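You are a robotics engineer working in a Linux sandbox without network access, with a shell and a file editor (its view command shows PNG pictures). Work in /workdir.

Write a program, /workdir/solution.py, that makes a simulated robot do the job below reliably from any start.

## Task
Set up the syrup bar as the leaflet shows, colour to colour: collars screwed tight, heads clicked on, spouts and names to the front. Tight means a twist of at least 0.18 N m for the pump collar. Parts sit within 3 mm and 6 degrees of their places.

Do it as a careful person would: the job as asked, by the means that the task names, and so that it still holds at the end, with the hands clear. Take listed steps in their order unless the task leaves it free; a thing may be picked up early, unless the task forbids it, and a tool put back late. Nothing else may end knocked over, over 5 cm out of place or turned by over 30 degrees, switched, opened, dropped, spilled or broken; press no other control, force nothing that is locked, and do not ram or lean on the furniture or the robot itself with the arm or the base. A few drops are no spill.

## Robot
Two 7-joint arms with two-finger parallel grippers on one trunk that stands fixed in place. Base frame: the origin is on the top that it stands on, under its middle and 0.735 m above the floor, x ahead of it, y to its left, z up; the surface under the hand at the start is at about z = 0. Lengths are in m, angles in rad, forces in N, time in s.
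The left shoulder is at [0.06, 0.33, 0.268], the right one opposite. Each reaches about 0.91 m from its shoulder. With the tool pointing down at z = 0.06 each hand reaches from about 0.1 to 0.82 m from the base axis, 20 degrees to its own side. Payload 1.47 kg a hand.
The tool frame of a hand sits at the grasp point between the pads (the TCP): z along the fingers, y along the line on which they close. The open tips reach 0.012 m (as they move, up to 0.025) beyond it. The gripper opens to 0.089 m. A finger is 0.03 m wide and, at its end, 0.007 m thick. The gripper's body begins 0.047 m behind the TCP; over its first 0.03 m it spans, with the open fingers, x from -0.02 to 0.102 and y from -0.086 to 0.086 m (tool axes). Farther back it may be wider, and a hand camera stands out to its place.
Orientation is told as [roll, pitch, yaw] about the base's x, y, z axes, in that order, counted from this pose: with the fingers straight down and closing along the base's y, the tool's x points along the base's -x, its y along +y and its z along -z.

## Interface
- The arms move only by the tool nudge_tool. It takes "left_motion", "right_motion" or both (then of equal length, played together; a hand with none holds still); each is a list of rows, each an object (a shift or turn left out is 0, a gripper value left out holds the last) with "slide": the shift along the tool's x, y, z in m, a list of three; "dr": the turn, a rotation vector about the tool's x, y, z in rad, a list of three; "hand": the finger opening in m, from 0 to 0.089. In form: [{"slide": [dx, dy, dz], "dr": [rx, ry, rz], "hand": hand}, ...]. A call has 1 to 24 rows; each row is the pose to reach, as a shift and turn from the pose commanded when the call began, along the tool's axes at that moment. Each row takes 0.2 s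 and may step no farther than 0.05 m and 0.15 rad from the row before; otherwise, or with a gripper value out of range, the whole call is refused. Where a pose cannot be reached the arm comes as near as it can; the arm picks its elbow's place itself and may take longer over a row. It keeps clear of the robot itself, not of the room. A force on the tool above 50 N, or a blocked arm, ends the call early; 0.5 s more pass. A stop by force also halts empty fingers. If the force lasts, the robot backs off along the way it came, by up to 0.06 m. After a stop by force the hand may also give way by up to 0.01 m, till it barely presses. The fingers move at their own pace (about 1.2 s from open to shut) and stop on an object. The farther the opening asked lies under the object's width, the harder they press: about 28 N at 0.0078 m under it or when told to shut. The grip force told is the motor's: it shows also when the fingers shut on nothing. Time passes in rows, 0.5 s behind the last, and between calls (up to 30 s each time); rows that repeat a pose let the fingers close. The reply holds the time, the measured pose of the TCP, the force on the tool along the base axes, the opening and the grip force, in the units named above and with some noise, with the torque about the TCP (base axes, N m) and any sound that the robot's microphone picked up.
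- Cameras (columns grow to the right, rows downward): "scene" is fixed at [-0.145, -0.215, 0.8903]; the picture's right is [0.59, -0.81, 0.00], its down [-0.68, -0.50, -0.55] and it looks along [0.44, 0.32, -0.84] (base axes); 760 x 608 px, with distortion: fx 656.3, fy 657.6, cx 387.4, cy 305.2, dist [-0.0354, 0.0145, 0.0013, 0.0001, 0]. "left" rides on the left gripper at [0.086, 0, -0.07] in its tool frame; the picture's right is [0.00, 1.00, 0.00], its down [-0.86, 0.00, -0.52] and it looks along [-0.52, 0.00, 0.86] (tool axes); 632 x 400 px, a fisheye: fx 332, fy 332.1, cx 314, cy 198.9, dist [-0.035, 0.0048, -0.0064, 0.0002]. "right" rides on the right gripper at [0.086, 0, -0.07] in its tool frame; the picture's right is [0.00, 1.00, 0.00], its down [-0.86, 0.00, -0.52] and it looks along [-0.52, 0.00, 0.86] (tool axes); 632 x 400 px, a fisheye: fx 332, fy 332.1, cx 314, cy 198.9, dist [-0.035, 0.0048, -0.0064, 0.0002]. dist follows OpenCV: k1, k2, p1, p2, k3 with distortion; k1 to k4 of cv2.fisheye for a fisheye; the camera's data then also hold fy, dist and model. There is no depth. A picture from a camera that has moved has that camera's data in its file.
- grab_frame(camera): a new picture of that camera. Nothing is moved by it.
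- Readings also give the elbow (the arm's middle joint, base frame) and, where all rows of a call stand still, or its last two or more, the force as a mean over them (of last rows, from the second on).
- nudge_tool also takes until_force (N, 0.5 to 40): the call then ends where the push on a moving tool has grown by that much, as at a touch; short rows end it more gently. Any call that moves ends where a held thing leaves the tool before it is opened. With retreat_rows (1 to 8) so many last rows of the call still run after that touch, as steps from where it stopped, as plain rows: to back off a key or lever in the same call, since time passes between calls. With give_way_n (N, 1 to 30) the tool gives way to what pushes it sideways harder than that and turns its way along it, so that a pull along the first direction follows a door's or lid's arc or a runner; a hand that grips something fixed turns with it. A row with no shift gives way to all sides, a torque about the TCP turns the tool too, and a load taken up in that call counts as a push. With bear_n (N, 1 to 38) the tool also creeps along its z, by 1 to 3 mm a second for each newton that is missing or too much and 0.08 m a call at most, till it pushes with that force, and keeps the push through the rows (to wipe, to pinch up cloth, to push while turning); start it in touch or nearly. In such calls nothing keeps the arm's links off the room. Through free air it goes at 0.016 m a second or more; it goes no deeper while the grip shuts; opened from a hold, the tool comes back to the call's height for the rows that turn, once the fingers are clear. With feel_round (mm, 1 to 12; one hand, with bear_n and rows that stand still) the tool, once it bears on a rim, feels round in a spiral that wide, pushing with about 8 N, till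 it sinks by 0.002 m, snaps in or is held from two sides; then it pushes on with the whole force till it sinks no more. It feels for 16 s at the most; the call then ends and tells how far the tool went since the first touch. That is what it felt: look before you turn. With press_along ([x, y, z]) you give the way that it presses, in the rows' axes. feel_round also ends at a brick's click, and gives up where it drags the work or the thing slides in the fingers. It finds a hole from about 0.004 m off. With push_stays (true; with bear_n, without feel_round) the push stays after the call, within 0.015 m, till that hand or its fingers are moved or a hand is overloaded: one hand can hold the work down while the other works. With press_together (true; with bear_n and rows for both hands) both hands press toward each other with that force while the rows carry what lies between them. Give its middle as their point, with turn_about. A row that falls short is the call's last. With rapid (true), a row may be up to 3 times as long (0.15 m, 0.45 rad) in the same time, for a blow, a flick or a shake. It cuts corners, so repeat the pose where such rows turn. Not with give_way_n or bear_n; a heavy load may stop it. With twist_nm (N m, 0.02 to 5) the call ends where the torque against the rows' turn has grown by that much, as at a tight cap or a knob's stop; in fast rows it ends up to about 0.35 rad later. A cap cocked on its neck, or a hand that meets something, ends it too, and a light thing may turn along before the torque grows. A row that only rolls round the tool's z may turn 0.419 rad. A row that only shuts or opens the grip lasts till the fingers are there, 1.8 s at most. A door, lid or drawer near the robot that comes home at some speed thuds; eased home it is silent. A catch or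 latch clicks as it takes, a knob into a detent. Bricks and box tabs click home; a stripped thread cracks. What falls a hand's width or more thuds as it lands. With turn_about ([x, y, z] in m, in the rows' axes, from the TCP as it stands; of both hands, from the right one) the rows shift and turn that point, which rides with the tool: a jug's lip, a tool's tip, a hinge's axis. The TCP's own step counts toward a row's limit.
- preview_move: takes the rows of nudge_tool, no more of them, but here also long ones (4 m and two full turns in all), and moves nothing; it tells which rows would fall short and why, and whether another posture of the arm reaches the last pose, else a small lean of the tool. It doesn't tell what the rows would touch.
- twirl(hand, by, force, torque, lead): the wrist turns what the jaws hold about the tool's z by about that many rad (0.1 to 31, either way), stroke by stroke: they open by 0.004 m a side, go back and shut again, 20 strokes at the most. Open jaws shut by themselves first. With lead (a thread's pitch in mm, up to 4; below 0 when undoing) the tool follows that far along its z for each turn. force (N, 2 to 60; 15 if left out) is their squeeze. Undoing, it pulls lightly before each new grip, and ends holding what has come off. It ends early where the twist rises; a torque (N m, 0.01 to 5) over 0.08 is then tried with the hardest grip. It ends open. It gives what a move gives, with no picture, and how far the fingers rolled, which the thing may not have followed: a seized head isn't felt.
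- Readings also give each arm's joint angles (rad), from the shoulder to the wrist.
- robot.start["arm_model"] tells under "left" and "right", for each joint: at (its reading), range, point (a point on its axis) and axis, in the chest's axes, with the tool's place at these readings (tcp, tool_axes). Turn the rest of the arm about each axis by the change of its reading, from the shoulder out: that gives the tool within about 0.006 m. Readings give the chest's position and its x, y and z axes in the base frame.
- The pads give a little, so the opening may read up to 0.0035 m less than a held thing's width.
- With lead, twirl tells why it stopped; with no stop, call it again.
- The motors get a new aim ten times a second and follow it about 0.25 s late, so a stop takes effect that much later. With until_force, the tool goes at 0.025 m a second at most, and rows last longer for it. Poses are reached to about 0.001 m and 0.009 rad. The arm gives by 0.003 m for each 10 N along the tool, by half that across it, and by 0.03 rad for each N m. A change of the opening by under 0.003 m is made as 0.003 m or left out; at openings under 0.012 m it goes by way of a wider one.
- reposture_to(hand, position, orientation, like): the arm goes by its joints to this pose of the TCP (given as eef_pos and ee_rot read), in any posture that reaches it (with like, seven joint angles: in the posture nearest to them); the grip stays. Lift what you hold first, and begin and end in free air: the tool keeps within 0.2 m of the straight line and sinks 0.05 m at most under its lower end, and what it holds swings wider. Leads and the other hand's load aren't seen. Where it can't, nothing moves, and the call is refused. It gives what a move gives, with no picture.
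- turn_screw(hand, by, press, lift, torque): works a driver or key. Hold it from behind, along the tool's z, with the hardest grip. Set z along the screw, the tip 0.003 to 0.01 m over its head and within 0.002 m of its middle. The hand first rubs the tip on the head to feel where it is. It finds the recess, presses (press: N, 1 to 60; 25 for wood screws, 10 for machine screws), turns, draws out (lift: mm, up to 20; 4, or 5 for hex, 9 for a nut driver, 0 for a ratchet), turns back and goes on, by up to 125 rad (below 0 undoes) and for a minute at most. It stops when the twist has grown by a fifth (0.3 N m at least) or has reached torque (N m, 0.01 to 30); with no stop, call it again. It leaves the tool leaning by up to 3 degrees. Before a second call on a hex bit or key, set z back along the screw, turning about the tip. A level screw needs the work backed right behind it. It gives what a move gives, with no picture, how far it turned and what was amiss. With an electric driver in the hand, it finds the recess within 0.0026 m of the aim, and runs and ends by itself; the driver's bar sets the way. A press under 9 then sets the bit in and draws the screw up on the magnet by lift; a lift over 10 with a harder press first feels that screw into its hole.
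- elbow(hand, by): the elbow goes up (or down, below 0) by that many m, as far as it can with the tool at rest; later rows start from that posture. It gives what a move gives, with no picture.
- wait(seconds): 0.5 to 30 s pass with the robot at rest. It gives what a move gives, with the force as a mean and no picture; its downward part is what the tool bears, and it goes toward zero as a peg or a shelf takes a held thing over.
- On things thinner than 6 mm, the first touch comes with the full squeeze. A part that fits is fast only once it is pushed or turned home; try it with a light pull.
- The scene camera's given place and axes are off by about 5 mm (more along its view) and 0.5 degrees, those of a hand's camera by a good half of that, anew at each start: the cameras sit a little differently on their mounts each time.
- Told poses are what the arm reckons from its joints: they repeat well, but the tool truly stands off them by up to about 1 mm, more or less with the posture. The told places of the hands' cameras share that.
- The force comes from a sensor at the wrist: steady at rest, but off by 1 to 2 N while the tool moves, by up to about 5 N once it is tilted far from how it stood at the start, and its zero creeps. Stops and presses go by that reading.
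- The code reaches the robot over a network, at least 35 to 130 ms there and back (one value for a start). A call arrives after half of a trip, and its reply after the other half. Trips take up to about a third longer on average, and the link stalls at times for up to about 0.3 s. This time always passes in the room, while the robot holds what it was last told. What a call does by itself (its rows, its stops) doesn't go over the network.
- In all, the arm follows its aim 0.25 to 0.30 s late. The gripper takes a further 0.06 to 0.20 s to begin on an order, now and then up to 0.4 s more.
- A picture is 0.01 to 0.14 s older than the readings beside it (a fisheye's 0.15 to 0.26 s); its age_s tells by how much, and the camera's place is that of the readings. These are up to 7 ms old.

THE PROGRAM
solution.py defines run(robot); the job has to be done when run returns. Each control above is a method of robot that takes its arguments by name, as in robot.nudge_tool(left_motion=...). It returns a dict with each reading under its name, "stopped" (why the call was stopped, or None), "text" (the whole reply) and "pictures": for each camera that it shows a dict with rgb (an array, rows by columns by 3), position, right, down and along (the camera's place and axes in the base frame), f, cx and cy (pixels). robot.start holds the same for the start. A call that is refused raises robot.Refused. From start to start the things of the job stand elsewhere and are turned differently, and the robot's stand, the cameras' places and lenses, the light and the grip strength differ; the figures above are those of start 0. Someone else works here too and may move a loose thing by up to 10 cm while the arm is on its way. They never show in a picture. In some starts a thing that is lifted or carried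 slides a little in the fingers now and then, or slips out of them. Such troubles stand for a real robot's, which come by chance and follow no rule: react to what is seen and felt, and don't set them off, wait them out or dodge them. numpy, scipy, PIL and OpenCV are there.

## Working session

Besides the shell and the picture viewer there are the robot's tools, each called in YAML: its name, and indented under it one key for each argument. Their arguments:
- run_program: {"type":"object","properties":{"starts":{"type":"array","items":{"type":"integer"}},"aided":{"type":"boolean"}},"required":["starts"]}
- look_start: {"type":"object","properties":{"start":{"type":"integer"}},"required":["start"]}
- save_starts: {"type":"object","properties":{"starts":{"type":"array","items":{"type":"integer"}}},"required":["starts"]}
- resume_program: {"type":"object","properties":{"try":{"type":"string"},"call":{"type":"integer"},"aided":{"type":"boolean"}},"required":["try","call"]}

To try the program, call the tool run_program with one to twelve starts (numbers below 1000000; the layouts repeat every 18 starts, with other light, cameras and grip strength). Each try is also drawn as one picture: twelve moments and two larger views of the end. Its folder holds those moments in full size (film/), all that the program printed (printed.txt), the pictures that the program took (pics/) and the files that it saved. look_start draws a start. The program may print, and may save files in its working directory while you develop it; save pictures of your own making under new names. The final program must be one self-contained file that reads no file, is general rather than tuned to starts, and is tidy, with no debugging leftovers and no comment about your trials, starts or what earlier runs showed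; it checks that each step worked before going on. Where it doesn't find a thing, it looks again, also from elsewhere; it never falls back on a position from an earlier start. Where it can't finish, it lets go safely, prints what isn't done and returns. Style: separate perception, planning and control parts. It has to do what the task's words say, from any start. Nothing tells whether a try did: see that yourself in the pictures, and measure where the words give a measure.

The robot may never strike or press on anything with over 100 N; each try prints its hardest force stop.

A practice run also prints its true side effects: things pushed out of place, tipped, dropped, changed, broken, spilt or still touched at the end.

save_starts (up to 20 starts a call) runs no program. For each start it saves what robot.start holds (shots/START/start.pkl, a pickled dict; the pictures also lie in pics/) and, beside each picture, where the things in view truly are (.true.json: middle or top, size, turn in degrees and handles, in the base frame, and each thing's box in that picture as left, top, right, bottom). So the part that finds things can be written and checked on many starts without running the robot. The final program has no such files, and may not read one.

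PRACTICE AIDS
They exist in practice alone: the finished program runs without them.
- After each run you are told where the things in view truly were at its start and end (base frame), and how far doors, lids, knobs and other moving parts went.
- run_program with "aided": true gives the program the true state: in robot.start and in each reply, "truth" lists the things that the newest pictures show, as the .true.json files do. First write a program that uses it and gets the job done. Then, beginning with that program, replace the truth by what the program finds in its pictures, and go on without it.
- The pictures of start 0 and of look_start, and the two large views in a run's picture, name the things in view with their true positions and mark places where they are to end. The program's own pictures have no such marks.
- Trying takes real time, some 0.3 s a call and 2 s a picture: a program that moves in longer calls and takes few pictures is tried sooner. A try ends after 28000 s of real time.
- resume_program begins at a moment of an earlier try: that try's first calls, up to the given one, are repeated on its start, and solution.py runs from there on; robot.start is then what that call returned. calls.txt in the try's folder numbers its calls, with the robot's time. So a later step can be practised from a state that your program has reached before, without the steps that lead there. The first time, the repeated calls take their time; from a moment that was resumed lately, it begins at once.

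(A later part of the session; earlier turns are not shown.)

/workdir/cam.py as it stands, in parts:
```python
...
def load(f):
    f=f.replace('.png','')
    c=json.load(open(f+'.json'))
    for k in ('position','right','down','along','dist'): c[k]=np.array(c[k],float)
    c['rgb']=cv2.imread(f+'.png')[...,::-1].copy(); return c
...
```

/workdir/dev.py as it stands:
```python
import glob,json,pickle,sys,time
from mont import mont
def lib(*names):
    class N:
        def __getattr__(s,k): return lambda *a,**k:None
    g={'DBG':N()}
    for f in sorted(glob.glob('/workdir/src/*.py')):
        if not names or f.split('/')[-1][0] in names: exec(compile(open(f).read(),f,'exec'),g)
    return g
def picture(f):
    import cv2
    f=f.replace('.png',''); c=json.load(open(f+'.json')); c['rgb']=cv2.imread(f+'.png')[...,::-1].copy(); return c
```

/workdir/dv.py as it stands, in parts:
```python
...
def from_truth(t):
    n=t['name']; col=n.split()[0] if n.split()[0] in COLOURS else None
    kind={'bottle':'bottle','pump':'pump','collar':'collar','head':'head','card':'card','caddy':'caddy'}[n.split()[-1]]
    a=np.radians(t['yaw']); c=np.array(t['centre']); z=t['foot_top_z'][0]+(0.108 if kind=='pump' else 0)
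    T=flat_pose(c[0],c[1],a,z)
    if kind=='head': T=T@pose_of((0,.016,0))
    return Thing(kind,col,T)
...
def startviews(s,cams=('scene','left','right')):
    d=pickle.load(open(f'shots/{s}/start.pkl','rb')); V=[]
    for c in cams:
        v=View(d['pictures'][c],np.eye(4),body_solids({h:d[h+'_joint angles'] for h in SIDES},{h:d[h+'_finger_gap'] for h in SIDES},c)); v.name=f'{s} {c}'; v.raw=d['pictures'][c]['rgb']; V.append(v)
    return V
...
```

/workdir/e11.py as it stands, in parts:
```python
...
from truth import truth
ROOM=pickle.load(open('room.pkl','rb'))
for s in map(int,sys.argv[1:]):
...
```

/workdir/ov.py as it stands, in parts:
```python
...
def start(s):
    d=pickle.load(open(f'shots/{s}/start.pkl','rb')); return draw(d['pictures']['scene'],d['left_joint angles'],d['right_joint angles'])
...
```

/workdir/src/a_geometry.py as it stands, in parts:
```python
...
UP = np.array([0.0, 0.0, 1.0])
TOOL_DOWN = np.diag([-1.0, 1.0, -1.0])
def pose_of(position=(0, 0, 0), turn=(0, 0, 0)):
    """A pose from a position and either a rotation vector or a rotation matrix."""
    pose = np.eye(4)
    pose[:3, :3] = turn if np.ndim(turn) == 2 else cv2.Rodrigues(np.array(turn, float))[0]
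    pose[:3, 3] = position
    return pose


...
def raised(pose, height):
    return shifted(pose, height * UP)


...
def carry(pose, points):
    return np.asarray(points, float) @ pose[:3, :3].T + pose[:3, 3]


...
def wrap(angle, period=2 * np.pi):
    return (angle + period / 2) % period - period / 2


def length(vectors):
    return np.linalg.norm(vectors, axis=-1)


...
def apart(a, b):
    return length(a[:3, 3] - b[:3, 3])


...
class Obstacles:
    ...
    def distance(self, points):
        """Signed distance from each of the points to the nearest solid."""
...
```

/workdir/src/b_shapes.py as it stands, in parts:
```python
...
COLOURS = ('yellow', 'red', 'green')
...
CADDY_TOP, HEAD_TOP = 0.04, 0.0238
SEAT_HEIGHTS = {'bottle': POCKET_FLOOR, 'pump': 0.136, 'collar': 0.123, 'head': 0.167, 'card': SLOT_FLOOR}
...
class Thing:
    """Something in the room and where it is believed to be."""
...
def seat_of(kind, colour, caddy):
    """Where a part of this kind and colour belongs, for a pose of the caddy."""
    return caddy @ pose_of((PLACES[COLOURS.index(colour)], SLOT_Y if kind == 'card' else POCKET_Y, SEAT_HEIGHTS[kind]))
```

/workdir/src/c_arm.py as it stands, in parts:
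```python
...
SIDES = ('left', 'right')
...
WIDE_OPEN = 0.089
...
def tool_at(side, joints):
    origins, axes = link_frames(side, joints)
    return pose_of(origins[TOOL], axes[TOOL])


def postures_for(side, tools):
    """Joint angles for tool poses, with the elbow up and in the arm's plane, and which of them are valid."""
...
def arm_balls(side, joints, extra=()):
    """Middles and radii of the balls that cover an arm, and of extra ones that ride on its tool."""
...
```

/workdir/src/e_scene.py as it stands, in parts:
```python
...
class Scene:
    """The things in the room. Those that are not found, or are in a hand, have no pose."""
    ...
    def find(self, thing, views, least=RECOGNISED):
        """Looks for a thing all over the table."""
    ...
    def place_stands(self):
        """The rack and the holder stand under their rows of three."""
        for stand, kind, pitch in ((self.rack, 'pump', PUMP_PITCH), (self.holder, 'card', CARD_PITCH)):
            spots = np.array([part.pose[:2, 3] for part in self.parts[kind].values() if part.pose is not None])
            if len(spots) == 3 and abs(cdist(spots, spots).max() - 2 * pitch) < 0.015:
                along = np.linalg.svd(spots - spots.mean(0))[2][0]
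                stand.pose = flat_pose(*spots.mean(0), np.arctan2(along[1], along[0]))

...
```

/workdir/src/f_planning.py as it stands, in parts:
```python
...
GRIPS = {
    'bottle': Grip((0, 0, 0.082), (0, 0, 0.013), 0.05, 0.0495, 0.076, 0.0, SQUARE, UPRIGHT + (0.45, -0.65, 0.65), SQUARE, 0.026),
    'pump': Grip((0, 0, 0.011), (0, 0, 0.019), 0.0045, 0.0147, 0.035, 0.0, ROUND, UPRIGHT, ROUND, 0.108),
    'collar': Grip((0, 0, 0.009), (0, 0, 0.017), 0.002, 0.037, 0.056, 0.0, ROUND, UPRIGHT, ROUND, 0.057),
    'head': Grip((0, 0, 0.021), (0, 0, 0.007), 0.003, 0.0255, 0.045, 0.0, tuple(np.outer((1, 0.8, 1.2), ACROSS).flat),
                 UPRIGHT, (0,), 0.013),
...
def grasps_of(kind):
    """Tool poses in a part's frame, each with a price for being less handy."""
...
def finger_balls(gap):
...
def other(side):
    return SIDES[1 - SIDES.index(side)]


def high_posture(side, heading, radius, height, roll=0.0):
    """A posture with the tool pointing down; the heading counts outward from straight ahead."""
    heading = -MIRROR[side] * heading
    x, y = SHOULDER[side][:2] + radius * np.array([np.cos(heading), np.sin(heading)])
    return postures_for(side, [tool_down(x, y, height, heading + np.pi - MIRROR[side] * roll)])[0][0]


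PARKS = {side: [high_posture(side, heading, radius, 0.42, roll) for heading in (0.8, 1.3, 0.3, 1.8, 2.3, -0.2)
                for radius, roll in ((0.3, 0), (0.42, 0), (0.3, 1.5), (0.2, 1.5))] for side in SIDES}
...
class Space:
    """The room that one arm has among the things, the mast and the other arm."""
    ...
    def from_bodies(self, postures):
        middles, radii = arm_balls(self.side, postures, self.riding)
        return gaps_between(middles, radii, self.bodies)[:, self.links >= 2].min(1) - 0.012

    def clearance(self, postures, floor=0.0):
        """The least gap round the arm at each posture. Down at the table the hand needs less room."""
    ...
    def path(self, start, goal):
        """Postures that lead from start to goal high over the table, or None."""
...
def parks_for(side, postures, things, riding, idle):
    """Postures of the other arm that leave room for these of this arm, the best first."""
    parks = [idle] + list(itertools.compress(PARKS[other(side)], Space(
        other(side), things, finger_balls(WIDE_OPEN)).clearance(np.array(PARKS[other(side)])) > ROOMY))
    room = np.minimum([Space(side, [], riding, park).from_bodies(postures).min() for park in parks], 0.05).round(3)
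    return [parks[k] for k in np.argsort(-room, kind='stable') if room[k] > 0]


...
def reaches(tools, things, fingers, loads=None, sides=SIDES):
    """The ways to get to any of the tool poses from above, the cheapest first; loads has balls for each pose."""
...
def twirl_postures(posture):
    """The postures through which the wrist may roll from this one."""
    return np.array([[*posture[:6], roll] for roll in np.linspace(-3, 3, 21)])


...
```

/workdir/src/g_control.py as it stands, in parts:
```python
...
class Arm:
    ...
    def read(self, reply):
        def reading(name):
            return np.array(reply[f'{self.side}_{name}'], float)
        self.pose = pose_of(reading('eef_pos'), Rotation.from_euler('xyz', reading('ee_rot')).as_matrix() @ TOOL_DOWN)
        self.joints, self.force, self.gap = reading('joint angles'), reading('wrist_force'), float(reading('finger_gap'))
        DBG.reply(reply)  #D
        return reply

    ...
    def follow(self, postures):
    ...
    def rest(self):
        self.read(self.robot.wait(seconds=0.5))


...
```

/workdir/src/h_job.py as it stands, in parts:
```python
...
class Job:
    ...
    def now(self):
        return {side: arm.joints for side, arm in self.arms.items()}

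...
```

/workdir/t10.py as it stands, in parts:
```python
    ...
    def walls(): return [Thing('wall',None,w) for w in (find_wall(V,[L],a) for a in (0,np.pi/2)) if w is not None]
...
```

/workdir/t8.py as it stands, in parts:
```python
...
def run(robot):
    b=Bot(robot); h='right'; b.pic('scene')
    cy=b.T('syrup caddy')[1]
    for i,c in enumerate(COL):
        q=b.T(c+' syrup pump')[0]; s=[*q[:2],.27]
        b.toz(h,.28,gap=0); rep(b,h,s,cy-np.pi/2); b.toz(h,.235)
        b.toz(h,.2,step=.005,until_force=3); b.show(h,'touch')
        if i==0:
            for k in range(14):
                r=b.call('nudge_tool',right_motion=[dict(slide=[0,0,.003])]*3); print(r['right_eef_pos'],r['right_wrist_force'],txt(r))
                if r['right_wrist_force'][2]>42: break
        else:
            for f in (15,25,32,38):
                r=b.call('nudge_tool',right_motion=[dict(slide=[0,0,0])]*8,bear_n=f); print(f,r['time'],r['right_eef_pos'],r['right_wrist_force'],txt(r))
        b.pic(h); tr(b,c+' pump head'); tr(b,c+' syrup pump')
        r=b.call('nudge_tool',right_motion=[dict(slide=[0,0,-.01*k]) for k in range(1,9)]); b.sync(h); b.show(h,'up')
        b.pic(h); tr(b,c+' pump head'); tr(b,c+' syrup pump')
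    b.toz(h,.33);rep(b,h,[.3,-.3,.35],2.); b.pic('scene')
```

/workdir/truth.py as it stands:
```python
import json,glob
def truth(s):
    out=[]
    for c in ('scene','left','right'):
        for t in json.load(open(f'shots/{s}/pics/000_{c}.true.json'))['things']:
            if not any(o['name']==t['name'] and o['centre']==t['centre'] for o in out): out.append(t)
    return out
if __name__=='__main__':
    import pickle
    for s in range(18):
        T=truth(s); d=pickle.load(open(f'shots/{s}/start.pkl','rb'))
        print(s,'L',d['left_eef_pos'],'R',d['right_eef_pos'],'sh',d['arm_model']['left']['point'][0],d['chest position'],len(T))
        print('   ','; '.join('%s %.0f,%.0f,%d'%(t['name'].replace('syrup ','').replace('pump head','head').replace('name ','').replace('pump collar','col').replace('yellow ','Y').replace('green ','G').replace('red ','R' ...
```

```bash
cd /workdir; cat > mock.py <<'EOF'
"""kinematic mock with perfect perception: python3 mock.py LAYOUT..."""
from dv import *
from truth import truth
G=Scene.find.__globals__; ROOM=pickle.load(open('room.pkl','rb'))
class Mock:
    class Refused(Exception): pass
    def __init__(s,n):
        d=pickle.load(open(f'shots/{n}/start.pkl','rb')); s.q={h:np.array(d[h+'_joint angles']) for h in SIDES}; s.gap={h:.0888 for h in SIDES}; s.F={h:np.zeros(3) for h in SIDES}
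        s.t=0; s.calls=0; s.looks=0; s.start=s.reply(); s.start['pictures']={}; s.warn=[]
    def reply(s,stopped=None,**k):
        r=dict(stopped=stopped,time=s.t,**k); s.calls+=1
        for h in SIDES:
            T=tool_at(h,s.q[h]); r.update({h+'_eef_pos':T[:3,3],h+'_ee_rot':Rotation.from_matrix(T[:3,:3]@TOOL_DOWN).as_euler('xyz'),h+'_joint angles':s.q[h],h+'_wrist_force':s.F[h],h+'_finger_gap':s.gap[h]})
        return r
    def wait(s,seconds): s.t+=seconds; return s.reply()
    def reposture_to(s,hand,position,orientation,like): s.t+=1+1.5*np.abs(s.q[hand]-like).max(); s.q[hand]=np.array(like); return s.reply()
    def twirl(s,hand,**k): s.t+=35; s.gap[hand]=.045; return s.reply('the twist at the wrist rose to the torque asked for')
    def nudge_tool(s,left_motion=None,right_motion=None,until_force=None,**k):
        h='left' if left_motion else 'right'; rows=left_motion or right_motion; T=tool_at(h,s.q[h]); arm=s.job.arms[h]; stopped=None; extra={}
        assert 1<=len(rows)<=24
        P=np.array([[0]*6]+[list(r.get('slide',[0]*3))+list(r.get('dr',[0]*3)) for r in rows]); D=np.diff(P,axis=0)
        assert length(D[:,:3]).max()<=.05 and length(D[:,3:]).max()<=.15
        E=T@pose_of(P[-1,:3],P[-1,3:]); s.F[h]=np.zeros(3)
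        if arm.load and arm.load.kind in SEAT_HEIGHTS:
            seat=s.job.seat(arm.load); e=(E@arm.in_hand-seat)[:3,3]; fl={'collar':.006,'head':.006}.get(arm.load.kind,0)
            if length(e[:2])<.003 and e[2]<fl and until_force: E=raised(E,fl-e[2]); stopped='force as much as was asked'
        if s.gap[h]<.001:
            for t in s.job.scene.parts['head'].values():
                e=(E-t.pose)[:3,3] if t.pose is not None else np.ones(3)
                d=HEAD_TOP+.025-e[2]
                if length(e[:2])<.005 and d>0 and E[2,3]<T[2,3]:
                    if until_force: E=raised(E,d); stopped='force'
                    else: s.F[h]=UP*30; extra={'heard':'snap'}
        s.t+=.5+max(.2*len(rows),apart(E,T)/.025 if until_force else 0)
        if apart(E,T)>1e-6:
            q,ok=postures_for(h,[E]); q=q[0]; q[6]=s.q[h][6]+wrap(q[6]-s.q[h][6])
            if not ok[0] and s.calls>3: s.warn.append(f'IK@{s.calls}')
            s.q[h]=q
        if 'hand' in rows[-1]:
            g=rows[-1]['hand']; s.t+=1
            for t in s.job.scene.things:
                if t.pose is not None and t.kind in GRIPS and length(carry(t.pose,GRIPS[t.kind].pinch)-carry(E,GRIPS[t.kind].pad))<.008 and s.gap[h]>GRIPS[t.kind].width-.001 and (t.kind not in('pump','bottle') or t not in s.job.done): g=max(g,GRIPS[t.kind].width)
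            s.gap[h]=g
        return s.reply(stopped,**extra)
def survey(j):
    S=j.scene; T=[from_truth(t) for t in truth(j.n)]; cols=list(COLOURS)
    for t in T: (S.caddy if t.kind=='caddy' else S.parts[t.kind][t.colour or cols.pop()]).pose=t.pose
    S.place_stands(); S.leaflet.pose=ROOM[j.n][0]
    for w,p in zip(S.walls.values(),ROOM[j.n][1:]): w.pose=p
    for h,a in j.arms.items(): a.follow([high_posture(h,0,.3,.4)])
def look(j,arm): j.robot.looks+=1; arm.rest(); return None
Job.survey=survey; Job.look=look
Scene.refit=lambda *a,**k:True; Scene.gone=lambda *a,**k:[]; Scene.fit_in_hand=lambda s,l,ih,*a:ih; Scene.find=lambda *a,**k:None
try: exec(open('mockx.py').read())
except FileNotFoundError: pass
for n in map(int,sys.argv[1:]):
    r=Mock(n); j=Job(r); j.n=n; r.job=j; t0=time.process_time(); G['Job']=lambda robot:j
    G['run'](r); print(n,'done',len(j.done),'time %.0f calls %d looks %d cpu %.0f'%(r.t,r.calls,r.looks,time.process_time()-t0),r.warn[:4],flush=True)
EOF
cat > mall.sh <<'EOF'
cd /workdir; export OMP_NUM_THREADS=1 OPENBLAS_NUM_THREADS=1; (python3 mock.py 0 1 2 3 4 5 6 7 8 > /tmp/a.txt 2>&1 &  python3 mock.py 9 10 11 12 13 14 15 16 17 > /tmp/b.txt 2>&1; wait); cat /tmp/a.txt /tmp/b.txt | uniq -c
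EOF
time bash mall.sh
```

```text
      1 0 done 15 time 866 calls 381 looks 94 cpu 14 []
      1 1 done 15 time 826 calls 360 looks 93 cpu 10 []
      1 2 done 15 time 863 calls 378 looks 96 cpu 12 []
      1 3 done 15 time 789 calls 348 looks 90 cpu 10 []
      1 4 done 15 time 837 calls 371 looks 94 cpu 16 []
      1 5 done 15 time 888 calls 392 looks 94 cpu 18 []
      1 6 done 15 time 774 calls 343 looks 90 cpu 9 []
      1 7 done 15 time 924 calls 408 looks 100 cpu 14 []
     11 Trying again: the right arm has no clear way
      1 Stopped: the collars could not be finished
      1 8 done 8 time 509 calls 234 looks 56 cpu 6 []
     13 Trying again: the right arm has no clear way
      1 Stopped: the collars could not be finished
      1 9 done 6 time 334 calls 176 looks 41 cpu 6 []
      1 10 done 15 time 881 calls 391 looks 99 cpu 18 []
      1 11 done 15 time 911 calls 409 looks 103 cpu 17 []
      1 12 done 15 time 801 calls 356 looks 93 cpu 10 []
      1 13 done 15 time 817 calls 362 looks 93 cpu 10 []
      1 14 done 15 time 849 calls 374 looks 94 cpu 14 []
      1 15 done 15 time 821 calls 370 looks 96 cpu 9 []
      1 16 done 15 time 795 calls 354 looks 90 cpu 9 []
      1 17 done 15 time 831 calls 367 looks 93 cpu 13 []
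real	1m53.410s
user	3m36.606s
sys	0m0.601s
```

```bash
cd /workdir; cat > mockx.py <<'EOF'
import traceback
_pt=G['plan_travel']
def pt(side,postures,things,riding,now):
    r=_pt(side,postures,things,riding,now)
    if r is None:
        print([f.name for f in traceback.extract_stack()[-5:-1]],side,len(postures),now,postures[-1],postures[0],tool_at(side,postures[-1])[:3,3],tool_at(side,now[side])[:3,3]); idle=other(side)
        for park in parks_for(side,postures,things,riding,now[idle])[:6]:
            print(park,Space(idle,things,finger_balls(WIDE_OPEN),now[side]).path(now[idle],park) is not None,Space(side,things,riding,park).path(now[side],postures[-1]) is not None,Space(side,things,riding,park).clearance(np.array([now[side],postures[-1]]),.195))
        raise SystemExit
    return r
G['plan_travel']=pt
EOF
python3 mock.py 8; python3 mock.py 9; rm mockx.py
```

```text
['advance', 'tighten', 'take', 'travel'] right 27 {'left': array([ 0.2 , -0.54,  0.  ,  1.98,  0.  ,  1.7 , -0.  ]), 'right': array([ 1.33,  0.08,  0.  ,  1.93, -0.  ,  1.14,  0.13])} [1.33 0.08 0.   1.93 0.   1.14 0.13] [ 1.33  0.16  0.    2.06  0.    0.92 -3.  ] [0.18 0.15 0.24] [0.18 0.15 0.24]
['advance', 'tighten', 'take', 'travel'] right 27 {'left': array([ 0.2 , -0.54,  0.  ,  1.98,  0.  ,  1.7 , -0.  ]), 'right': array([ 1.43,  0.06,  0.  ,  1.94, -0.  ,  1.14,  0.12])} [1.43 0.06 0.   1.94 0.   1.14 0.12] [ 1.43  0.15  0.    2.08  0.    0.91 -3.  ] [0.13 0.16 0.24] [0.13 0.16 0.24]
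```

```bash
cd /workdir; cat > x.py <<'EOF'
from dv import *
from truth import truth
ROOM=pickle.load(open('room.pkl','rb'))
now={h:high_posture(h,0,.3,.4) for h in SIDES}; fingers=finger_balls(.045)
for s in range(18):
    T=[from_truth(t) for t in truth(s)]; F=[Thing(k,None,p) for k,p in zip(('leaflet','wall','wall'),ROOM[s])]; caddy=[t for t in T if t.kind=='caddy'][0]; print(s,end=' ')
    for c in COLOURS:
        P=seat_of('collar',c,caddy.pose); ways=reaches([P@g for g,p in grasps_of('collar') if not p],F,fingers); print(' | %3.0f,%3.0f'%tuple(P[:2,3]*1000),end=' ')
        for h in SIDES:
            w=next((w for w in ways if w.side==h),None)
            if not w: print('      -     ',end=''); continue
            tp=twirl_postures(w.postures[0]); S=Space(h,F,fingers); m,r=arm_balls(h,tp,fingers)
            print(' %3.0f %3.0f %3.0f'%(1000*min(.099,(S.obstacles.distance(m)-r)[:,S.links>2].min()),1000*min(.099,S.clearance(tp).min()),1000*min(.099,max(Space(h,[],fingers,p).from_bodies(tp).min() for p in PARKS[other(h)]))),end='')
    print()
EOF
python3 x.py; grep -n "twirl" t*.py | head -5
```

```text
0  | 352,176   99  99  99  99  99  99 | 273,190   99  64  99  99  81  71 | 194,204   99   3  99  99  11  11
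1  | 344,181   99  96  99  99  99  99 | 344,101   99  99  99  99  99  99 | 344, 21   99  99  99  99  99  99
2  | 419, 40   82  99  99  82  99  99 | 339, 36   99  99  99  99  99  99 | 259, 31   99  99  99  99  99  99
3  | 423,246   99  99  99  99  99  99 | 434,166   99  99  99  99  99  99 | 445, 87   87  99  99  87  99  99
4  | 352,225   99  90  99  99  99  99 | 298,165   99  80  99  99  99  99 | 244,106   99  81  99  99  99  99
5  | 337,116   99  99  99  99  99  99 | 259,131   99  76  99  99  99  99 | 180,146   93  38  99  99  46  46
6  | 398,258   99  99  99  99  99  99 | 403,178   99  99  99  99  99  99 | 409, 98   99  99  99  99  99  99
7  | 314,172   99  85  99  99  99  99 | 234,161   99  58  99  99  69  69 | 155,150   99  22  89  99  30  30
8  | 177,150   99  33  99  99  41  41 | 256,162   99  65  99  99  84  83 | 335,175   99  93  99  99  99  99
9  | 171,  1   99  52  52  99  52  52 | 150, 78   99  48  48  99  47  47 | 129,156   59   6  73  99  13  13
10  | 408,300   99  99  99      -      | 328,300   99  71  99      -      | 248,300   99   9  99  99  16  16
11  | 371,141   99  99  99  99  99  99 | 292,152   99  82  99  99  99  99 | 212,163   98  45  99  99  52  52
12  | 324,205   99  82  99  99  99  95 | 339,126   99  99  99  99  99  99 | 354, 48   90  99  99  90  99  99
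13  | 238, 43   99  99  99  99  99  99 | 317, 55   99  99  99  99  99  99 | 396, 68   99  99  99  99  99  99
14  | 346,105   99  99  99  99  99  99 | 299,170   99  79  99  99  99  99 | 252,234   99  33  99  99  40  34
15  | 248,257   99  20  99  99  28  28 | 324,233   99  77  99  99  99  78 | 400,208   90  99  99  90  99  99
16  | 362,244   99  92  99  99  99  99 | 364,164   99  99  99  99  99  99 | 367, 84   99  99  99  99  99  99
17  | 390,163   99  99  99  99  99  99 | 311,173   99  84  99  99  99  99 | 231,182   99  45  99  99  52  52
t6.py:14:                r=b.call('twirl',hand=h,by=12,force=20,torque=0.25,lead=3); b.show(h,'twirl'); print([l for l in r['text'].split('\n') if not l.startswith(('left_','right_','chest'))]); b.sync(h); b.pic(h); print([(t['centre'],t['yaw']) for t in b.collars])
t7.py:8:        r=b.call('twirl',hand=h,by=20,force=20,torque=0.25,lead=3); b.show(h,'twirl'); b.sync(h); print(b.last['right_joint angles'])
```

```bash
cd /workdir; cat > mockx.py <<'EOF'
_pt=G['plan_travel']
def pt(side,postures,things,riding,now):
    r=_pt(side,postures,things,riding,now)
    if r is None:
        print(Space(other(side), things, finger_balls(WIDE_OPEN)).clearance(np.array(PARKS[other(side)]))*1000)
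        print([round(1000*Space(side, [], riding, park).from_bodies(postures).min()) for park in PARKS[other(side)]], len(riding))
        print(Space(side, [], riding, now[other(side)]).from_bodies(postures)*1000)
        raise SystemExit
    return r
G['plan_travel']=pt
EOF
python3 mock.py 8; rm mockx.py
```

```text
[ 152.94   81.98  152.94   96.58   35.78 -144.04   76.7    75.52  175.75  121.15  175.75  132.52    4.4  -185.67   60.69   84.93  117.39  -35.52  117.39  132.52  170.33  135.53  170.33  132.52]
[-34, -34, -34, -34, -10, -10, -10, -10, -32, -32, -32, -32, -9, 26, -9, -41, -25, 41, -25, -78, -7, -7, -7, -7] 22
[41.85 39.48 42.92 44.13 18.95 -0.28 -7.04 -3.73 12.65 36.71 44.88 39.88 40.6  46.88 48.25 41.48 39.61 39.93 40.59 46.34 48.96 42.11 39.8  36.89 33.63 32.73 36.66]
```

run_program:
  starts: [108,109,110,114,120,121]
  aided: true

```text
start 108: the program ran to its end; ended at 156 s after 77 calls; force stops 0; side effects: syrup bottle2 is still touched; picture: runs/018_start108/film.png
truly, at the start (base frame, m): syrup caddy middle [0.276, 0.207, 0.02], turned 170.0 degrees; yellow syrup bottle middle [0.182, 0.338, 0.061], turned 73.0 degrees; yellow syrup pump middle [0.493, 0.362, 0.088], turned -88.0 degrees; yellow name card middle [0.436, -0.086, 0.028], turned -86.0 degrees; red syrup bottle middle [0.254, 0.513, 0.061], turned 59.0 degrees; red syrup pump middle [0.489, 0.486, 0.088], turned -88.0 degrees; red name card middle [0.441, -0.166, 0.028], turned -86.0 degrees; green syrup bottle middle [0.32, 0.335, 0.061], turned 160.0 degrees; green syrup pump middle [0.491, 0.424, 0.088], turned -88.0 degrees; green name card middle [0.431, -0.006, 0.028], turned -86.0 degrees; pump collar middle [0.238, 0.072, 0.009],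 turned -92.0 degrees; yellow pump head middle [0.338, -0.161, 0.012], turned -68.0 degrees; pump collar middle [0.173, -0.076, 0.009], turned 101.0 degrees; red pump head middle [0.354, 0.066, 0.012], turned 37.0 degrees; pump collar middle [0.205, -0.183, 0.009], turned -81.0 degrees; green pump head middle [0.314, -0.032, 0.012], turned -76.0 degrees
truly, at the end (base frame, m): syrup caddy middle [0.276, 0.207, 0.02], turned 170.0 degrees; yellow syrup bottle middle [0.182, 0.338, 0.061], turned 73.0 degrees; yellow syrup pump middle [0.493, 0.362, 0.088], turned -88.0 degrees; yellow name card middle [0.436, -0.086, 0.028], turned -86.0 degrees; red syrup bottle middle [0.254, 0.513, 0.061], turned 59.0 degrees; red syrup pump middle [0.489, 0.486, 0.088], turned -88.0 degrees; red name card middle [0.441, -0.166, 0.028], turned -86.0 degrees; green syrup bottle middle [0.36, 0.201, 0.366], turned 180.0 degrees; green syrup pump middle [0.491, 0.424, 0.088], turned -88.0 degrees; green name card middle [0.431, -0.006, 0.028], turned -86.0 degrees; pump collar middle [0.238, 0.072, 0.009], turned -92.0 degrees; yellow pump head middle [0.338, -0.161, 0.012], turned -68.0 degrees; pump collar middle [0.173, -0.076, 0.009], turned 101.0 degrees; red pump head middle [0.354, 0.066, 0.012], turned 37.0 degrees; pump collar middle [0.205, -0.183, 0.009], turned -81.0 degrees; green pump head middle [0.314, -0.032, 0.012], turned -76.0 degrees
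Trying again: not where it was: caddy
Trying again: the green bottle cannot be brought to its place as it is held
Trying again: the green bottle cannot be brought to its place as it is held
Trying again: the green bottle cannot be brought to its place as it is held
Trying again: the green bottle cannot be brought to its place as it is held
Trying again: the green bottle cannot be brought to its place as it is held
Stopped: debug stop
done 0 pictures 21 cpu 40

start 109: the program ran to its end; ended at 220 s after 110 calls; force stops 0; side effects: syrup bottle2 is still touched; picture: runs/018_start109/film.png
truly, at the start (base frame, m): syrup caddy middle [0.326, 0.101, 0.02], turned -90.0 degrees; yellow syrup bottle middle [0.203, 0.105, 0.061], turned 69.0 degrees; yellow syrup pump middle [0.436, 0.286, 0.088], turned -93.0 degrees; yellow name card middle [0.448, -0.2, 0.028], turned -88.0 degrees; red syrup bottle middle [0.302, 0.54, 0.061], turned -64.0 degrees; red syrup pump middle [0.442, 0.409, 0.088], turned -93.0 degrees; red name card middle [0.451, -0.28, 0.028], turned -88.0 degrees; green syrup bottle middle [0.174, 0.267, 0.061], turned -148.0 degrees; green syrup pump middle [0.439, 0.348, 0.088], turned -93.0 degrees; green name card middle [0.445, -0.12, 0.028], turned -88.0 degrees; pump collar middle [0.136, -0.044, 0.009], turned 57.0 degrees; yellow pump head middle [0.238, -0.156, 0.012], turned -43.0 degrees; pump collar middle [0.127, -0.144, 0.009], turned -92.0 degrees; red pump head middle [0.215, -0.086, 0.012], turned -115.0 degrees; pump collar middle [0.145, -0.246, 0.009], turned -105.0 degrees; green pump head middle [0.362, -0.191, 0.012], turned -81.0 degrees
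truly, at the end (base frame, m): syrup caddy middle [0.326, 0.101, 0.02], turned -90.0 degrees; yellow syrup bottle middle [0.344, 0.18, 0.075], turned 0.0 degrees; yellow syrup pump middle [0.436, 0.286, 0.088], turned -93.0 degrees; yellow name card middle [0.448, -0.2, 0.028], turned -88.0 degrees; red syrup bottle middle [0.345, 0.101, 0.075], turned -90.0 degrees; red syrup pump middle [0.442, 0.409, 0.088], turned -93.0 degrees; red name card middle [0.451, -0.28, 0.028], turned -88.0 degrees; green syrup bottle middle [0.175, 0.267, 0.293], turned -148.0 degrees; green syrup pump middle [0.439, 0.348, 0.088], turned -93.0 degrees; green name card middle [0.445, -0.12, 0.028], turned -88.0 degrees; pump collar middle [0.136, -0.044, 0.009], turned 57.0 degrees; pump collar middle [0.127, -0.144, 0.009], turned -92.0 degrees; pump rack middle [0.439, 0.348, 0.06], turned -93.0 degrees; leaflet middle [0.595, 0.118, 0.133], turned -91.0 degrees
Stopped: it found no way there; nothing moved
done 2 pictures 29 cpu 37

start 110: the program ran to its end; ended at 679 s after 315 calls; force stops 0; side effects: none; picture: runs/018_start110/film.png
truly, at the start (base frame, m): syrup caddy middle [0.338, 0.053, 0.02], turned -177.0 degrees; yellow syrup bottle middle [0.155, 0.143, 0.061], turned 3.0 degrees; yellow syrup pump middle [0.293, 0.206, 0.088], turned -57.0 degrees; yellow name card middle [0.465, -0.197, 0.028], turned -91.0 degrees; red syrup bottle middle [0.273, 0.535, 0.061], turned -171.0 degrees; red syrup pump middle [0.225, 0.31, 0.088], turned -57.0 degrees; red name card middle [0.463, -0.277, 0.028], turned -91.0 degrees; green syrup bottle middle [0.142, 0.018, 0.061], turned -22.0 degrees; green syrup pump middle [0.259, 0.258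, 0.088], turned -57.0 degrees; green name card middle [0.467, -0.117, 0.028], turned -91.0 degrees; pump collar middle [0.169, -0.054, 0.009], turned -76.0 degrees; yellow pump head middle [0.345, -0.265, 0.012], turned 36.0 degrees; pump collar middle [0.239, -0.087, 0.009], turned -91.0 degrees; red pump head middle [0.315, -0.061, 0.012], turned -85.0 degrees; pump collar middle [0.164, -0.158, 0.009], turned -84.0 degrees; green pump head middle [0.316, -0.183, 0.012], turned -82.0 degrees
truly, at the end (base frame, m): syrup caddy middle [0.338, 0.053, 0.02], turned -177.0 degrees; yellow syrup bottle middle [0.419, 0.04, 0.075], turned -86.0 degrees; yellow syrup pump middle [0.42, 0.04, 0.104], turned -112.0 degrees; yellow name card middle [0.465, -0.197, 0.028], turned -91.0 degrees; red syrup bottle middle [0.34, 0.035, 0.075], turned 93.0 degrees; red syrup pump middle [0.34, 0.034, 0.104], turned -23.0 degrees; red name card middle [0.463, -0.277, 0.028], turned -91.0 degrees; green syrup bottle middle [0.259, 0.032, 0.075], turned 4.0 degrees; green syrup pump middle [0.259, 0.033, 0.104], turned -24.0 degrees; green name card middle [0.467, -0.117, 0.028], turned -91.0 degrees; pump collar middle [0.134, -0.001, 0.009], turned -76.0 degrees; yellow pump head middle [0.345, -0.265, 0.012], turned 36.0 degrees; pump collar middle [0.419, 0.04, 0.132], turned -68.0 degrees; red pump head middle [0.315, -0.061, 0.012], turned -85.0 degrees; pump collar middle [0.259, 0.032, 0.132], turned -63.0 degrees; green pump head middle [0.316, -0.183, 0.012], turned -82.0 degrees
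Trying again: not where it was: yellow collar
Trying again: not where it was: green collar
Trying again: out of sight or reach: red collar
Trying again: out of sight or reach: red collar
Trying again: out of sight or reach: red collar
Trying again: out of sight or reach: red collar
Stopped: debug stop
done 8 pictures 72 cpu 48

start 114: the program ran to its end; ended at 1072 s after 540 calls; force stops 0; side effects: none; picture: runs/018_start114/film.png
truly, at the start (base frame, m): syrup caddy middle [0.386, 0.176, 0.02], turned -86.0 degrees; yellow syrup bottle middle [0.214, 0.212, 0.061], turned -67.0 degrees; yellow syrup pump middle [0.469, 0.396, 0.088], turned -99.0 degrees; yellow name card middle [0.44, -0.103, 0.028], turned -97.0 degrees; red syrup bottle middle [0.37, 0.649, 0.061], turned 130.0 degrees; red syrup pump middle [0.489, 0.518, 0.088], turned -99.0 degrees; red name card middle [0.43, -0.182, 0.028], turned -97.0 degrees; green syrup bottle middle [0.23, 0.094, 0.061], turned 8.0 degrees; green syrup pump middle [0.479, 0.457, 0.088], turned -99.0 degrees; green name card middle [0.45, -0.023, 0.028], turned -97.0 degrees; pump collar middle [0.214, 0.019, 0.009], turned -99.0 degrees; yellow pump head middle [0.256, -0.125, 0.012], turned -86.0 degrees; pump collar middle [0.216, -0.062, 0.009], turned -76.0 degrees; red pump head middle [0.354, -0.007, 0.012], turned -86.0 degrees; pump collar middle [0.271, -0.181, 0.009], turned 88.0 degrees; green pump head middle [0.299, -0.07, 0.012], turned -80.0 degrees
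truly, at the end (base frame, m): syrup caddy middle [0.386, 0.176, 0.02], turned -86.0 degrees; yellow syrup bottle middle [0.398, 0.258, 0.075], turned -85.0 degrees; yellow syrup pump middle [0.398, 0.258, 0.104], turned -125.0 degrees; yellow name card middle [0.44, -0.103, 0.028], turned -97.0 degrees; red syrup bottle middle [0.405, 0.177, 0.075], turned 5.0 degrees; red syrup pump middle [0.404, 0.177, 0.104], turned -152.0 degrees; red name card middle [0.43, -0.182, 0.028], turned -97.0 degrees; green syrup bottle middle [0.41, 0.098, 0.075], turned 96.0 degrees; green syrup pump middle [0.41, 0.097, 0.104], turned 172.0 degrees; green name card middle [0.45, -0.023, 0.028], turned -97.0 degrees; pump collar middle [0.398, 0.258, 0.132], turned -73.0 degrees; yellow pump head middle [0.382, 0.257, 0.18], turned -86.0 degrees; pump collar middle [0.41, 0.098, 0.132], turned -54.0 degrees; red pump head middle [0.211, -0.084, 0.009], turned -92.0 degrees; pump collar middle [0.405, 0.177, 0.132], turned 114.0 degrees; green pump head middle [0.394, 0.096, 0.18], turned -86.0 degrees
Trying again: the red head is not seen in its place
Trying again: not where it was: red head
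Trying again: not where it was: red head
Trying again: not where it was: red head
Trying again: not where it was: red head
Trying again: not where it was: red head
Stopped: debug stop
done 11 pictures 118 cpu 60

start 120: the program crashed; ended at 937 s after 539 calls; force stops 0; side effects: syrup collar0 is still touched; picture: runs/018_start120/film.png
truly, at the start (base frame, m): syrup caddy middle [0.322, 0.123, 0.02], turned -79.0 degrees; yellow syrup bottle middle [0.138, 0.088, 0.061], turned -113.0 degrees; yellow syrup pump middle [0.341, 0.36, 0.088], turned -101.0 degrees; yellow name card middle [0.389, -0.143, 0.028], turned -93.0 degrees; red syrup bottle middle [0.111, 0.198, 0.061], turned -52.0 degrees; red syrup pump middle [0.364, 0.482, 0.088], turned -101.0 degrees; red name card middle [0.385, -0.223, 0.028], turned -93.0 degrees; green syrup bottle middle [0.227, 0.312, 0.061], turned 49.0 degrees; green syrup pump middle [0.352, 0.421, 0.088], turned -101.0 degrees; green name card middle [0.394, -0.064, 0.028], turned -93.0 degrees; pump collar middle [0.192, -0.032, 0.009], turned -109.0 degrees; yellow pump head middle [0.184, -0.118, 0.012], turned -90.0 degrees; pump collar middle [0.084, -0.064, 0.009], turned -84.0 degrees; red pump head middle [0.265, -0.079, 0.012], turned -42.0 degrees; pump collar middle [0.073, -0.131, 0.009], turned -52.0 degrees; green pump head middle [0.261, -0.177, 0.012], turned -111.0 degrees
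truly, at the end (base frame, m): syrup caddy middle [0.322, 0.123, 0.02], turned -79.0 degrees; yellow syrup bottle middle [0.357, 0.21, 0.066], turned 11.0 degrees; yellow syrup pump middle [0.389, 0.215, 0.067], turned -81.0 degrees; yellow name card middle [0.389, -0.143, 0.028], turned -93.0 degrees; red syrup bottle middle [0.34, 0.126, 0.075], turned -79.0 degrees; red syrup pump middle [0.34, 0.126, 0.104], turned 177.0 degrees; red name card middle [0.385, -0.223, 0.028], turned -93.0 degrees; green syrup bottle middle [0.354, 0.048, 0.075], turned -79.0 degrees; green syrup pump middle [0.354, 0.048, 0.104], turned 178.0 degrees; green name card middle [0.394, -0.064, 0.028], turned -93.0 degrees; pump collar middle [0.269, 0.546, 0.419], turned -10.0 degrees; yellow pump head middle [0.184, -0.118, 0.012], turned -90.0 degrees; pump collar middle [0.084, -0.064, 0.009], turned -84.0 degrees; red pump head middle [0.265, -0.079, 0.012], turned -42.0 degrees; pump collar middle [0.354, 0.048, 0.132], turned -21.0 degrees; green pump head middle [0.261, -0.177, 0.012], turned -111.0 degrees
Trying again: the yellow collar does not go in
Trying again: the yellow collar does not go in
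Trying again: the yellow collar does not go in
Trying again: not where it was: yellow pump, yellow bottle
Traceback (most recent call last):
  File "solution.py", line 1546, in run
    job.work()
    ~~~~~~~~^^
  File "solution.py", line 1529, in work
    self.step(kind)
    ~~~~~~~~~^^^^^^
  File "solution.py", line 1495, in step
    self.advance(parts)
    ~~~~~~~~~~~~^^^^^^^
  File "solution.py", line 1471, in advance
    self.put(arm)
    ~~~~~~~~^^^^^
  File "solution.py", line 1360, in put
    ways = reaches([tool_for(fit) for fit in grip.fits], self.scene.things, fingers,
                    ~~~~~~~~^^^^^
  File "solution.py", line 1357, in tool_for
    return self.seat(part) @ flat_pose(0, 0, fit) @ inverse(arm.in_hand)
           ~~~~~~~~~^^^^^^
  File "solution.py", line 1348, in seat
    seat[:3, 3] = beneath.pose[:3, 3] + (SEAT_HEIGHTS[part.kind] - SEAT_HEIGHTS[beneath.kind]) * UP
                  ~~~~~~~~~~~~^^^^^^^
TypeError: 'NoneType' object is not subscriptable

start 121: the program ran to its end; ended at 1311 s after 787 calls; force stops 0; side effects: syrup card0 is still touched; picture: runs/018_start121/film.png
truly, at the start (base frame, m): syrup caddy middle [0.32, 0.038, 0.02], turned 9.0 degrees; yellow syrup bottle middle [0.173, 0.236, 0.061], turned 159.0 degrees; yellow syrup pump middle [0.401, 0.267, 0.088], turned -110.0 degrees; yellow name card middle [0.419, -0.199, 0.028], turned -91.0 degrees; red syrup bottle middle [0.558, 0.338, 0.061], turned 87.0 degrees; red syrup pump middle [0.443, 0.384, 0.088], turned -110.0 degrees; red name card middle [0.417, -0.279, 0.028], turned -91.0 degrees; green syrup bottle middle [0.37, 0.178, 0.061], turned 133.0 degrees; green syrup pump middle [0.422, 0.325, 0.088], turned -110.0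 degrees; green name card middle [0.421, -0.119, 0.028], turned -91.0 degrees; pump collar middle [0.123, 0.013, 0.009], turned -95.0 degrees; yellow pump head middle [0.348, -0.262, 0.012], turned -106.0 degrees; pump collar middle [0.183, -0.165, 0.009], turned -128.0 degrees; red pump head middle [0.352, -0.099, 0.012], turned -94.0 degrees; pump collar middle [0.201, -0.293, 0.009], turned -131.0 degrees; green pump head middle [0.239, -0.096, 0.012], turned -65.0 degrees
truly, at the end (base frame, m): syrup caddy middle [0.32, 0.038, 0.02], turned 9.0 degrees; yellow syrup bottle middle [0.238, 0.044, 0.075], turned -170.0 degrees; yellow syrup pump middle [0.238, 0.044, 0.104], turned -158.0 degrees; yellow name card middle [0.245, -0.011, 0.071], turned 11.0 degrees; red syrup bottle middle [0.318, 0.056, 0.075], turned 100.0 degrees; red syrup pump middle [0.318, 0.056, 0.104], turned -157.0 degrees; red name card middle [0.417, -0.279, 0.028], turned -91.0 degrees; green syrup bottle middle [0.397, 0.068, 0.075], turned 99.0 degrees; green syrup pump middle [0.397, 0.067, 0.104], turned -102.0 degrees; green name card middle [0.421, -0.119, 0.028], turned -91.0 degrees; pump collar middle [0.318, 0.056, 0.132], turned -122.0 degrees; pump collar middle [0.397, 0.068, 0.132], turned -101.0 degrees; red pump head middle [0.322, 0.041, 0.18], turned 16.0 degrees; pump collar middle [0.238, 0.044, 0.132], turned -163.0 degrees; green pump head middle [0.4, 0.052, 0.18], turned 9.0 degrees; card rail middle [0.419, -0.199, 0.008], turned -91.0 degrees
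Trying again: the yellow card does not go in
Trying again: the yellow card does not go in
Trying again: the yellow card does not go in
Trying again: the yellow card does not go in
Trying again: the yellow card does not go in
Trying again: the yellow card does not go in
Stopped: debug stop
done 12 pictures 159 cpu 75
```

```bash
cd /workdir; tail -25 /tmp/mon.txt | awk 'NR%3==0' ; for r in runs/018*; do echo == $r; grep -E "MOVED|slid " $r/log.txt | sed 's/  */ /g' | cut -c1-150 | head -8; done
```

```text
16:45:58 1067 2917 0.02 14
16:51:58 580 3403 0.01 6
16:57:59 566 3418 0.04 6
17:03:59 562 3421 0.13 6
17:09:59 324 3659 0.01 3
17:15:59 278 3706 0.07 2
17:21:59 278 3705 0.00 2
17:27:59 276 3708 0.00 2
== runs/018_start108
 133 p18 slid green bottle 0.58/0.00 [351.1 176.1 46.2] 80.2 0.2 err [-0.1 0.2 -1.8] true 170.0 0 inh [ 0.1 0.1 34.1]
== runs/018_start109
== runs/018_start110
 114 p17 slid red bottle 0.63/0.00 [339.7 34.1 232. ] -87.2 0.4 err [ 0.6 0.5 -1. ] true 91.0 0 inh [ 0.3 0.7 34.3]
 123 p18 slid red bottle 0.70/0.00 [339.4 34.7 47.7] -87.3 0.1 err [ 0.3 0.7 -0.3] true 91.0 0 inh [ 0.7 0.4 34.8]
 162 p23 slid green bottle 0.58/0.00 [260. 30.9 231.3] 92.7 0.4 err [-0.6 0.1 -1.7] true 2.0 0 inh [ 0.2 0.2 33.3]
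 260 p34 slid yellow bottle 0.53/0.00 [420.2 40.2 232. ] -86.9 0.6 err [-0.5 -1. -1. ] true -87.0 1 inh [ 0.9 -1.1 34.3]
 270 p35 slid yellow bottle 0.74/0.00 [419.9 38. 46.7] -87.7 0.2 err [-0.3 -0.8 -1.3] true -88.0 0 inh [ 0.9 -0.8 33.9]
 547 p62 MOVED pump collar [0.169, -0.054, 0.009] -> [0.134, -0.001, 0.009] -76.0 0
 600 p70 slid green collar 0.44/0.00 [261.5 32.1 189. ] 32.8 2.2 err [ 0.7 -0.2 1. ] true -52.0 0 inh [-0.3 0.5 17.9]
== runs/018_start114
 117 p17 slid green bottle 0.58/0.00 [410.3 97.8 231.2] 94.1 0.3 err [-0.1 -0.1 -0.8] true 94.0 0 inh [ 0.4 -0. 34.3]
 169 p23 slid red bottle 0.47/0.00 [404.1 179. 231.6] -85.4 0.5 err [ 1.4 0.6 -1.4] true 3.0 0 inh [-0.4 1.4 33.7]
 180 p24 slid red bottle 0.52/0.00 [406.4 178.9 46.9] -85.9 0.5 err [ 1. 0.5 -1.1] true 2.0 0 inh [-0.6 1.1 34.2]
 624 p66 slid red collar 0.54/0.00 [405.4 177.1 190.7] 34.3 7.1 err [ 1.4 -0.5 2.6] true 124.0 0 inh [-2. 0.2 18.3]
 788 p79 MOVED red pump head [0.388, 0.176, 0.188] -> [0.386, 0.175, 0.164] -87.0 83
 800 p79 MOVED red pump head [0.386, 0.175, 0.164] -> [0.353, 0.136, 0.107] -52.0 86
 801 p79 MOVED red pump head [0.353, 0.136, 0.107] -> [0.211, -0.084, 0.009] -92.0 83
 908 p93 slid yellow head 0.80/0.00 [399. 258.6 188.5] -85.1 1.3 err [0.8 0.3 1.1] true -86.0 0 inh [-15.1 5.5 16.9]
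== runs/018_start120
 358 p47 slid green pump 0.54/0.00 [354.6 46.6 324.7] -79.4 0.2 err [-0.4 -0.3 0.7] true 178.0 0 inh [-0.3 -0.6 61.9]
 364 p48 slid green pump 0.54/0.00 [354.6 45. 252.6] -79.4 0.1 err [0.7 0. 0.6] true 178.0 0 inh [-0.7 0.5 61.6]
 516 p60 slid yellow collar 0.43/0.00 [327.8 203.5 191.8] 41.0 11.0 err [0.2 0.1 2.6] true -71.0 0 inh [-0.7 0.2 16.6]
 682 p79 slid yellow collar 0.41/0.00 [323.4 206.2 190. ] 40.7 3.9 err [-0.2 0.4 3. ] true -74.0 11 inh [-0.4 0.3 14.6]
 691 p80 slid yellow collar 0.47/0.00 [323.9 203.4 190.6] 40.5 1.4 err [-0.3 0.5 2.6] true -74.0 11 inh [ 0. 0.4 14.2]
 856 p99 slid yellow collar 0.51/0.00 [323.8 204.9 191.5] 40.5 4.3 err [-0.6 0.6 1.5] true -75.0 13 inh [-0.1 0.4 9.2]
 865 p100 slid yellow collar 0.48/0.00 [327.2 203.4 187.9] 40.5 1.2 err [-0.9 0.4 1.9] true -75.0 9 inh [0.1 0.1 9.7]
 877 p101 MOVED yellow syrup bottle [0.326, 0.206, 0.098] -> [0.357, 0.21, 0.066] 11.0 84
== runs/018_start121
 223 p29 slid yellow bottle 0.42/0.00 [243.8 44.3 224.1] 98.4 3.5 err [ 1.1 -0.2 7. ] true -171.0 0 inh [ 9.2 -0.4 48.3]
 232 p30 slid yellow bottle 0.76/0.00 [234.1 43.3 40.5] 98.7 3.3 err [-0.5 -0.1 -0.6] true -171.0 4 inh [ 9.2 -0.1 48.5]
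 278 p36 slid red pump 0.68/0.00 [317.2 55.1 252.9] -51.5 0.5 err [0.1 0.4 0.9] true -161.0 0 inh [-0.6 0.4 61.2]
 320 p41 slid yellow pump 0.65/0.00 [239.6 44.4 325.3] -51.3 0.4 err [ 0.6 -0.4 0.3] true -159.0 0 inh [-2. 0.4 62.1]
 751 p75 slid yellow head 0.78/0.00 [237.9 44.2 187.8] 8.0 1.6 err [0.2 0. 0.4] true 8.0 0 inh [-16. -0.1 16.9]
 866 p86 slid green head 0.96/0.00 [396.9 69.6 219.5] 8.6 1.6 err [-0.5 1.5 -0.9] true 9.0 0 inh [16.5 5. 16. ]
 869 p87 slid green head 0.94/0.00 [397.5 68.8 188.4] 8.4 1.6 err [-0.4 1.2 -0.2] true 9.0 2 inh [16.7 5.1 15.6]
 926 p92 MOVED yellow name card [0.419, -0.199, 0.251] -> [0.245, -0.048, 0.393] -30.0 31
```

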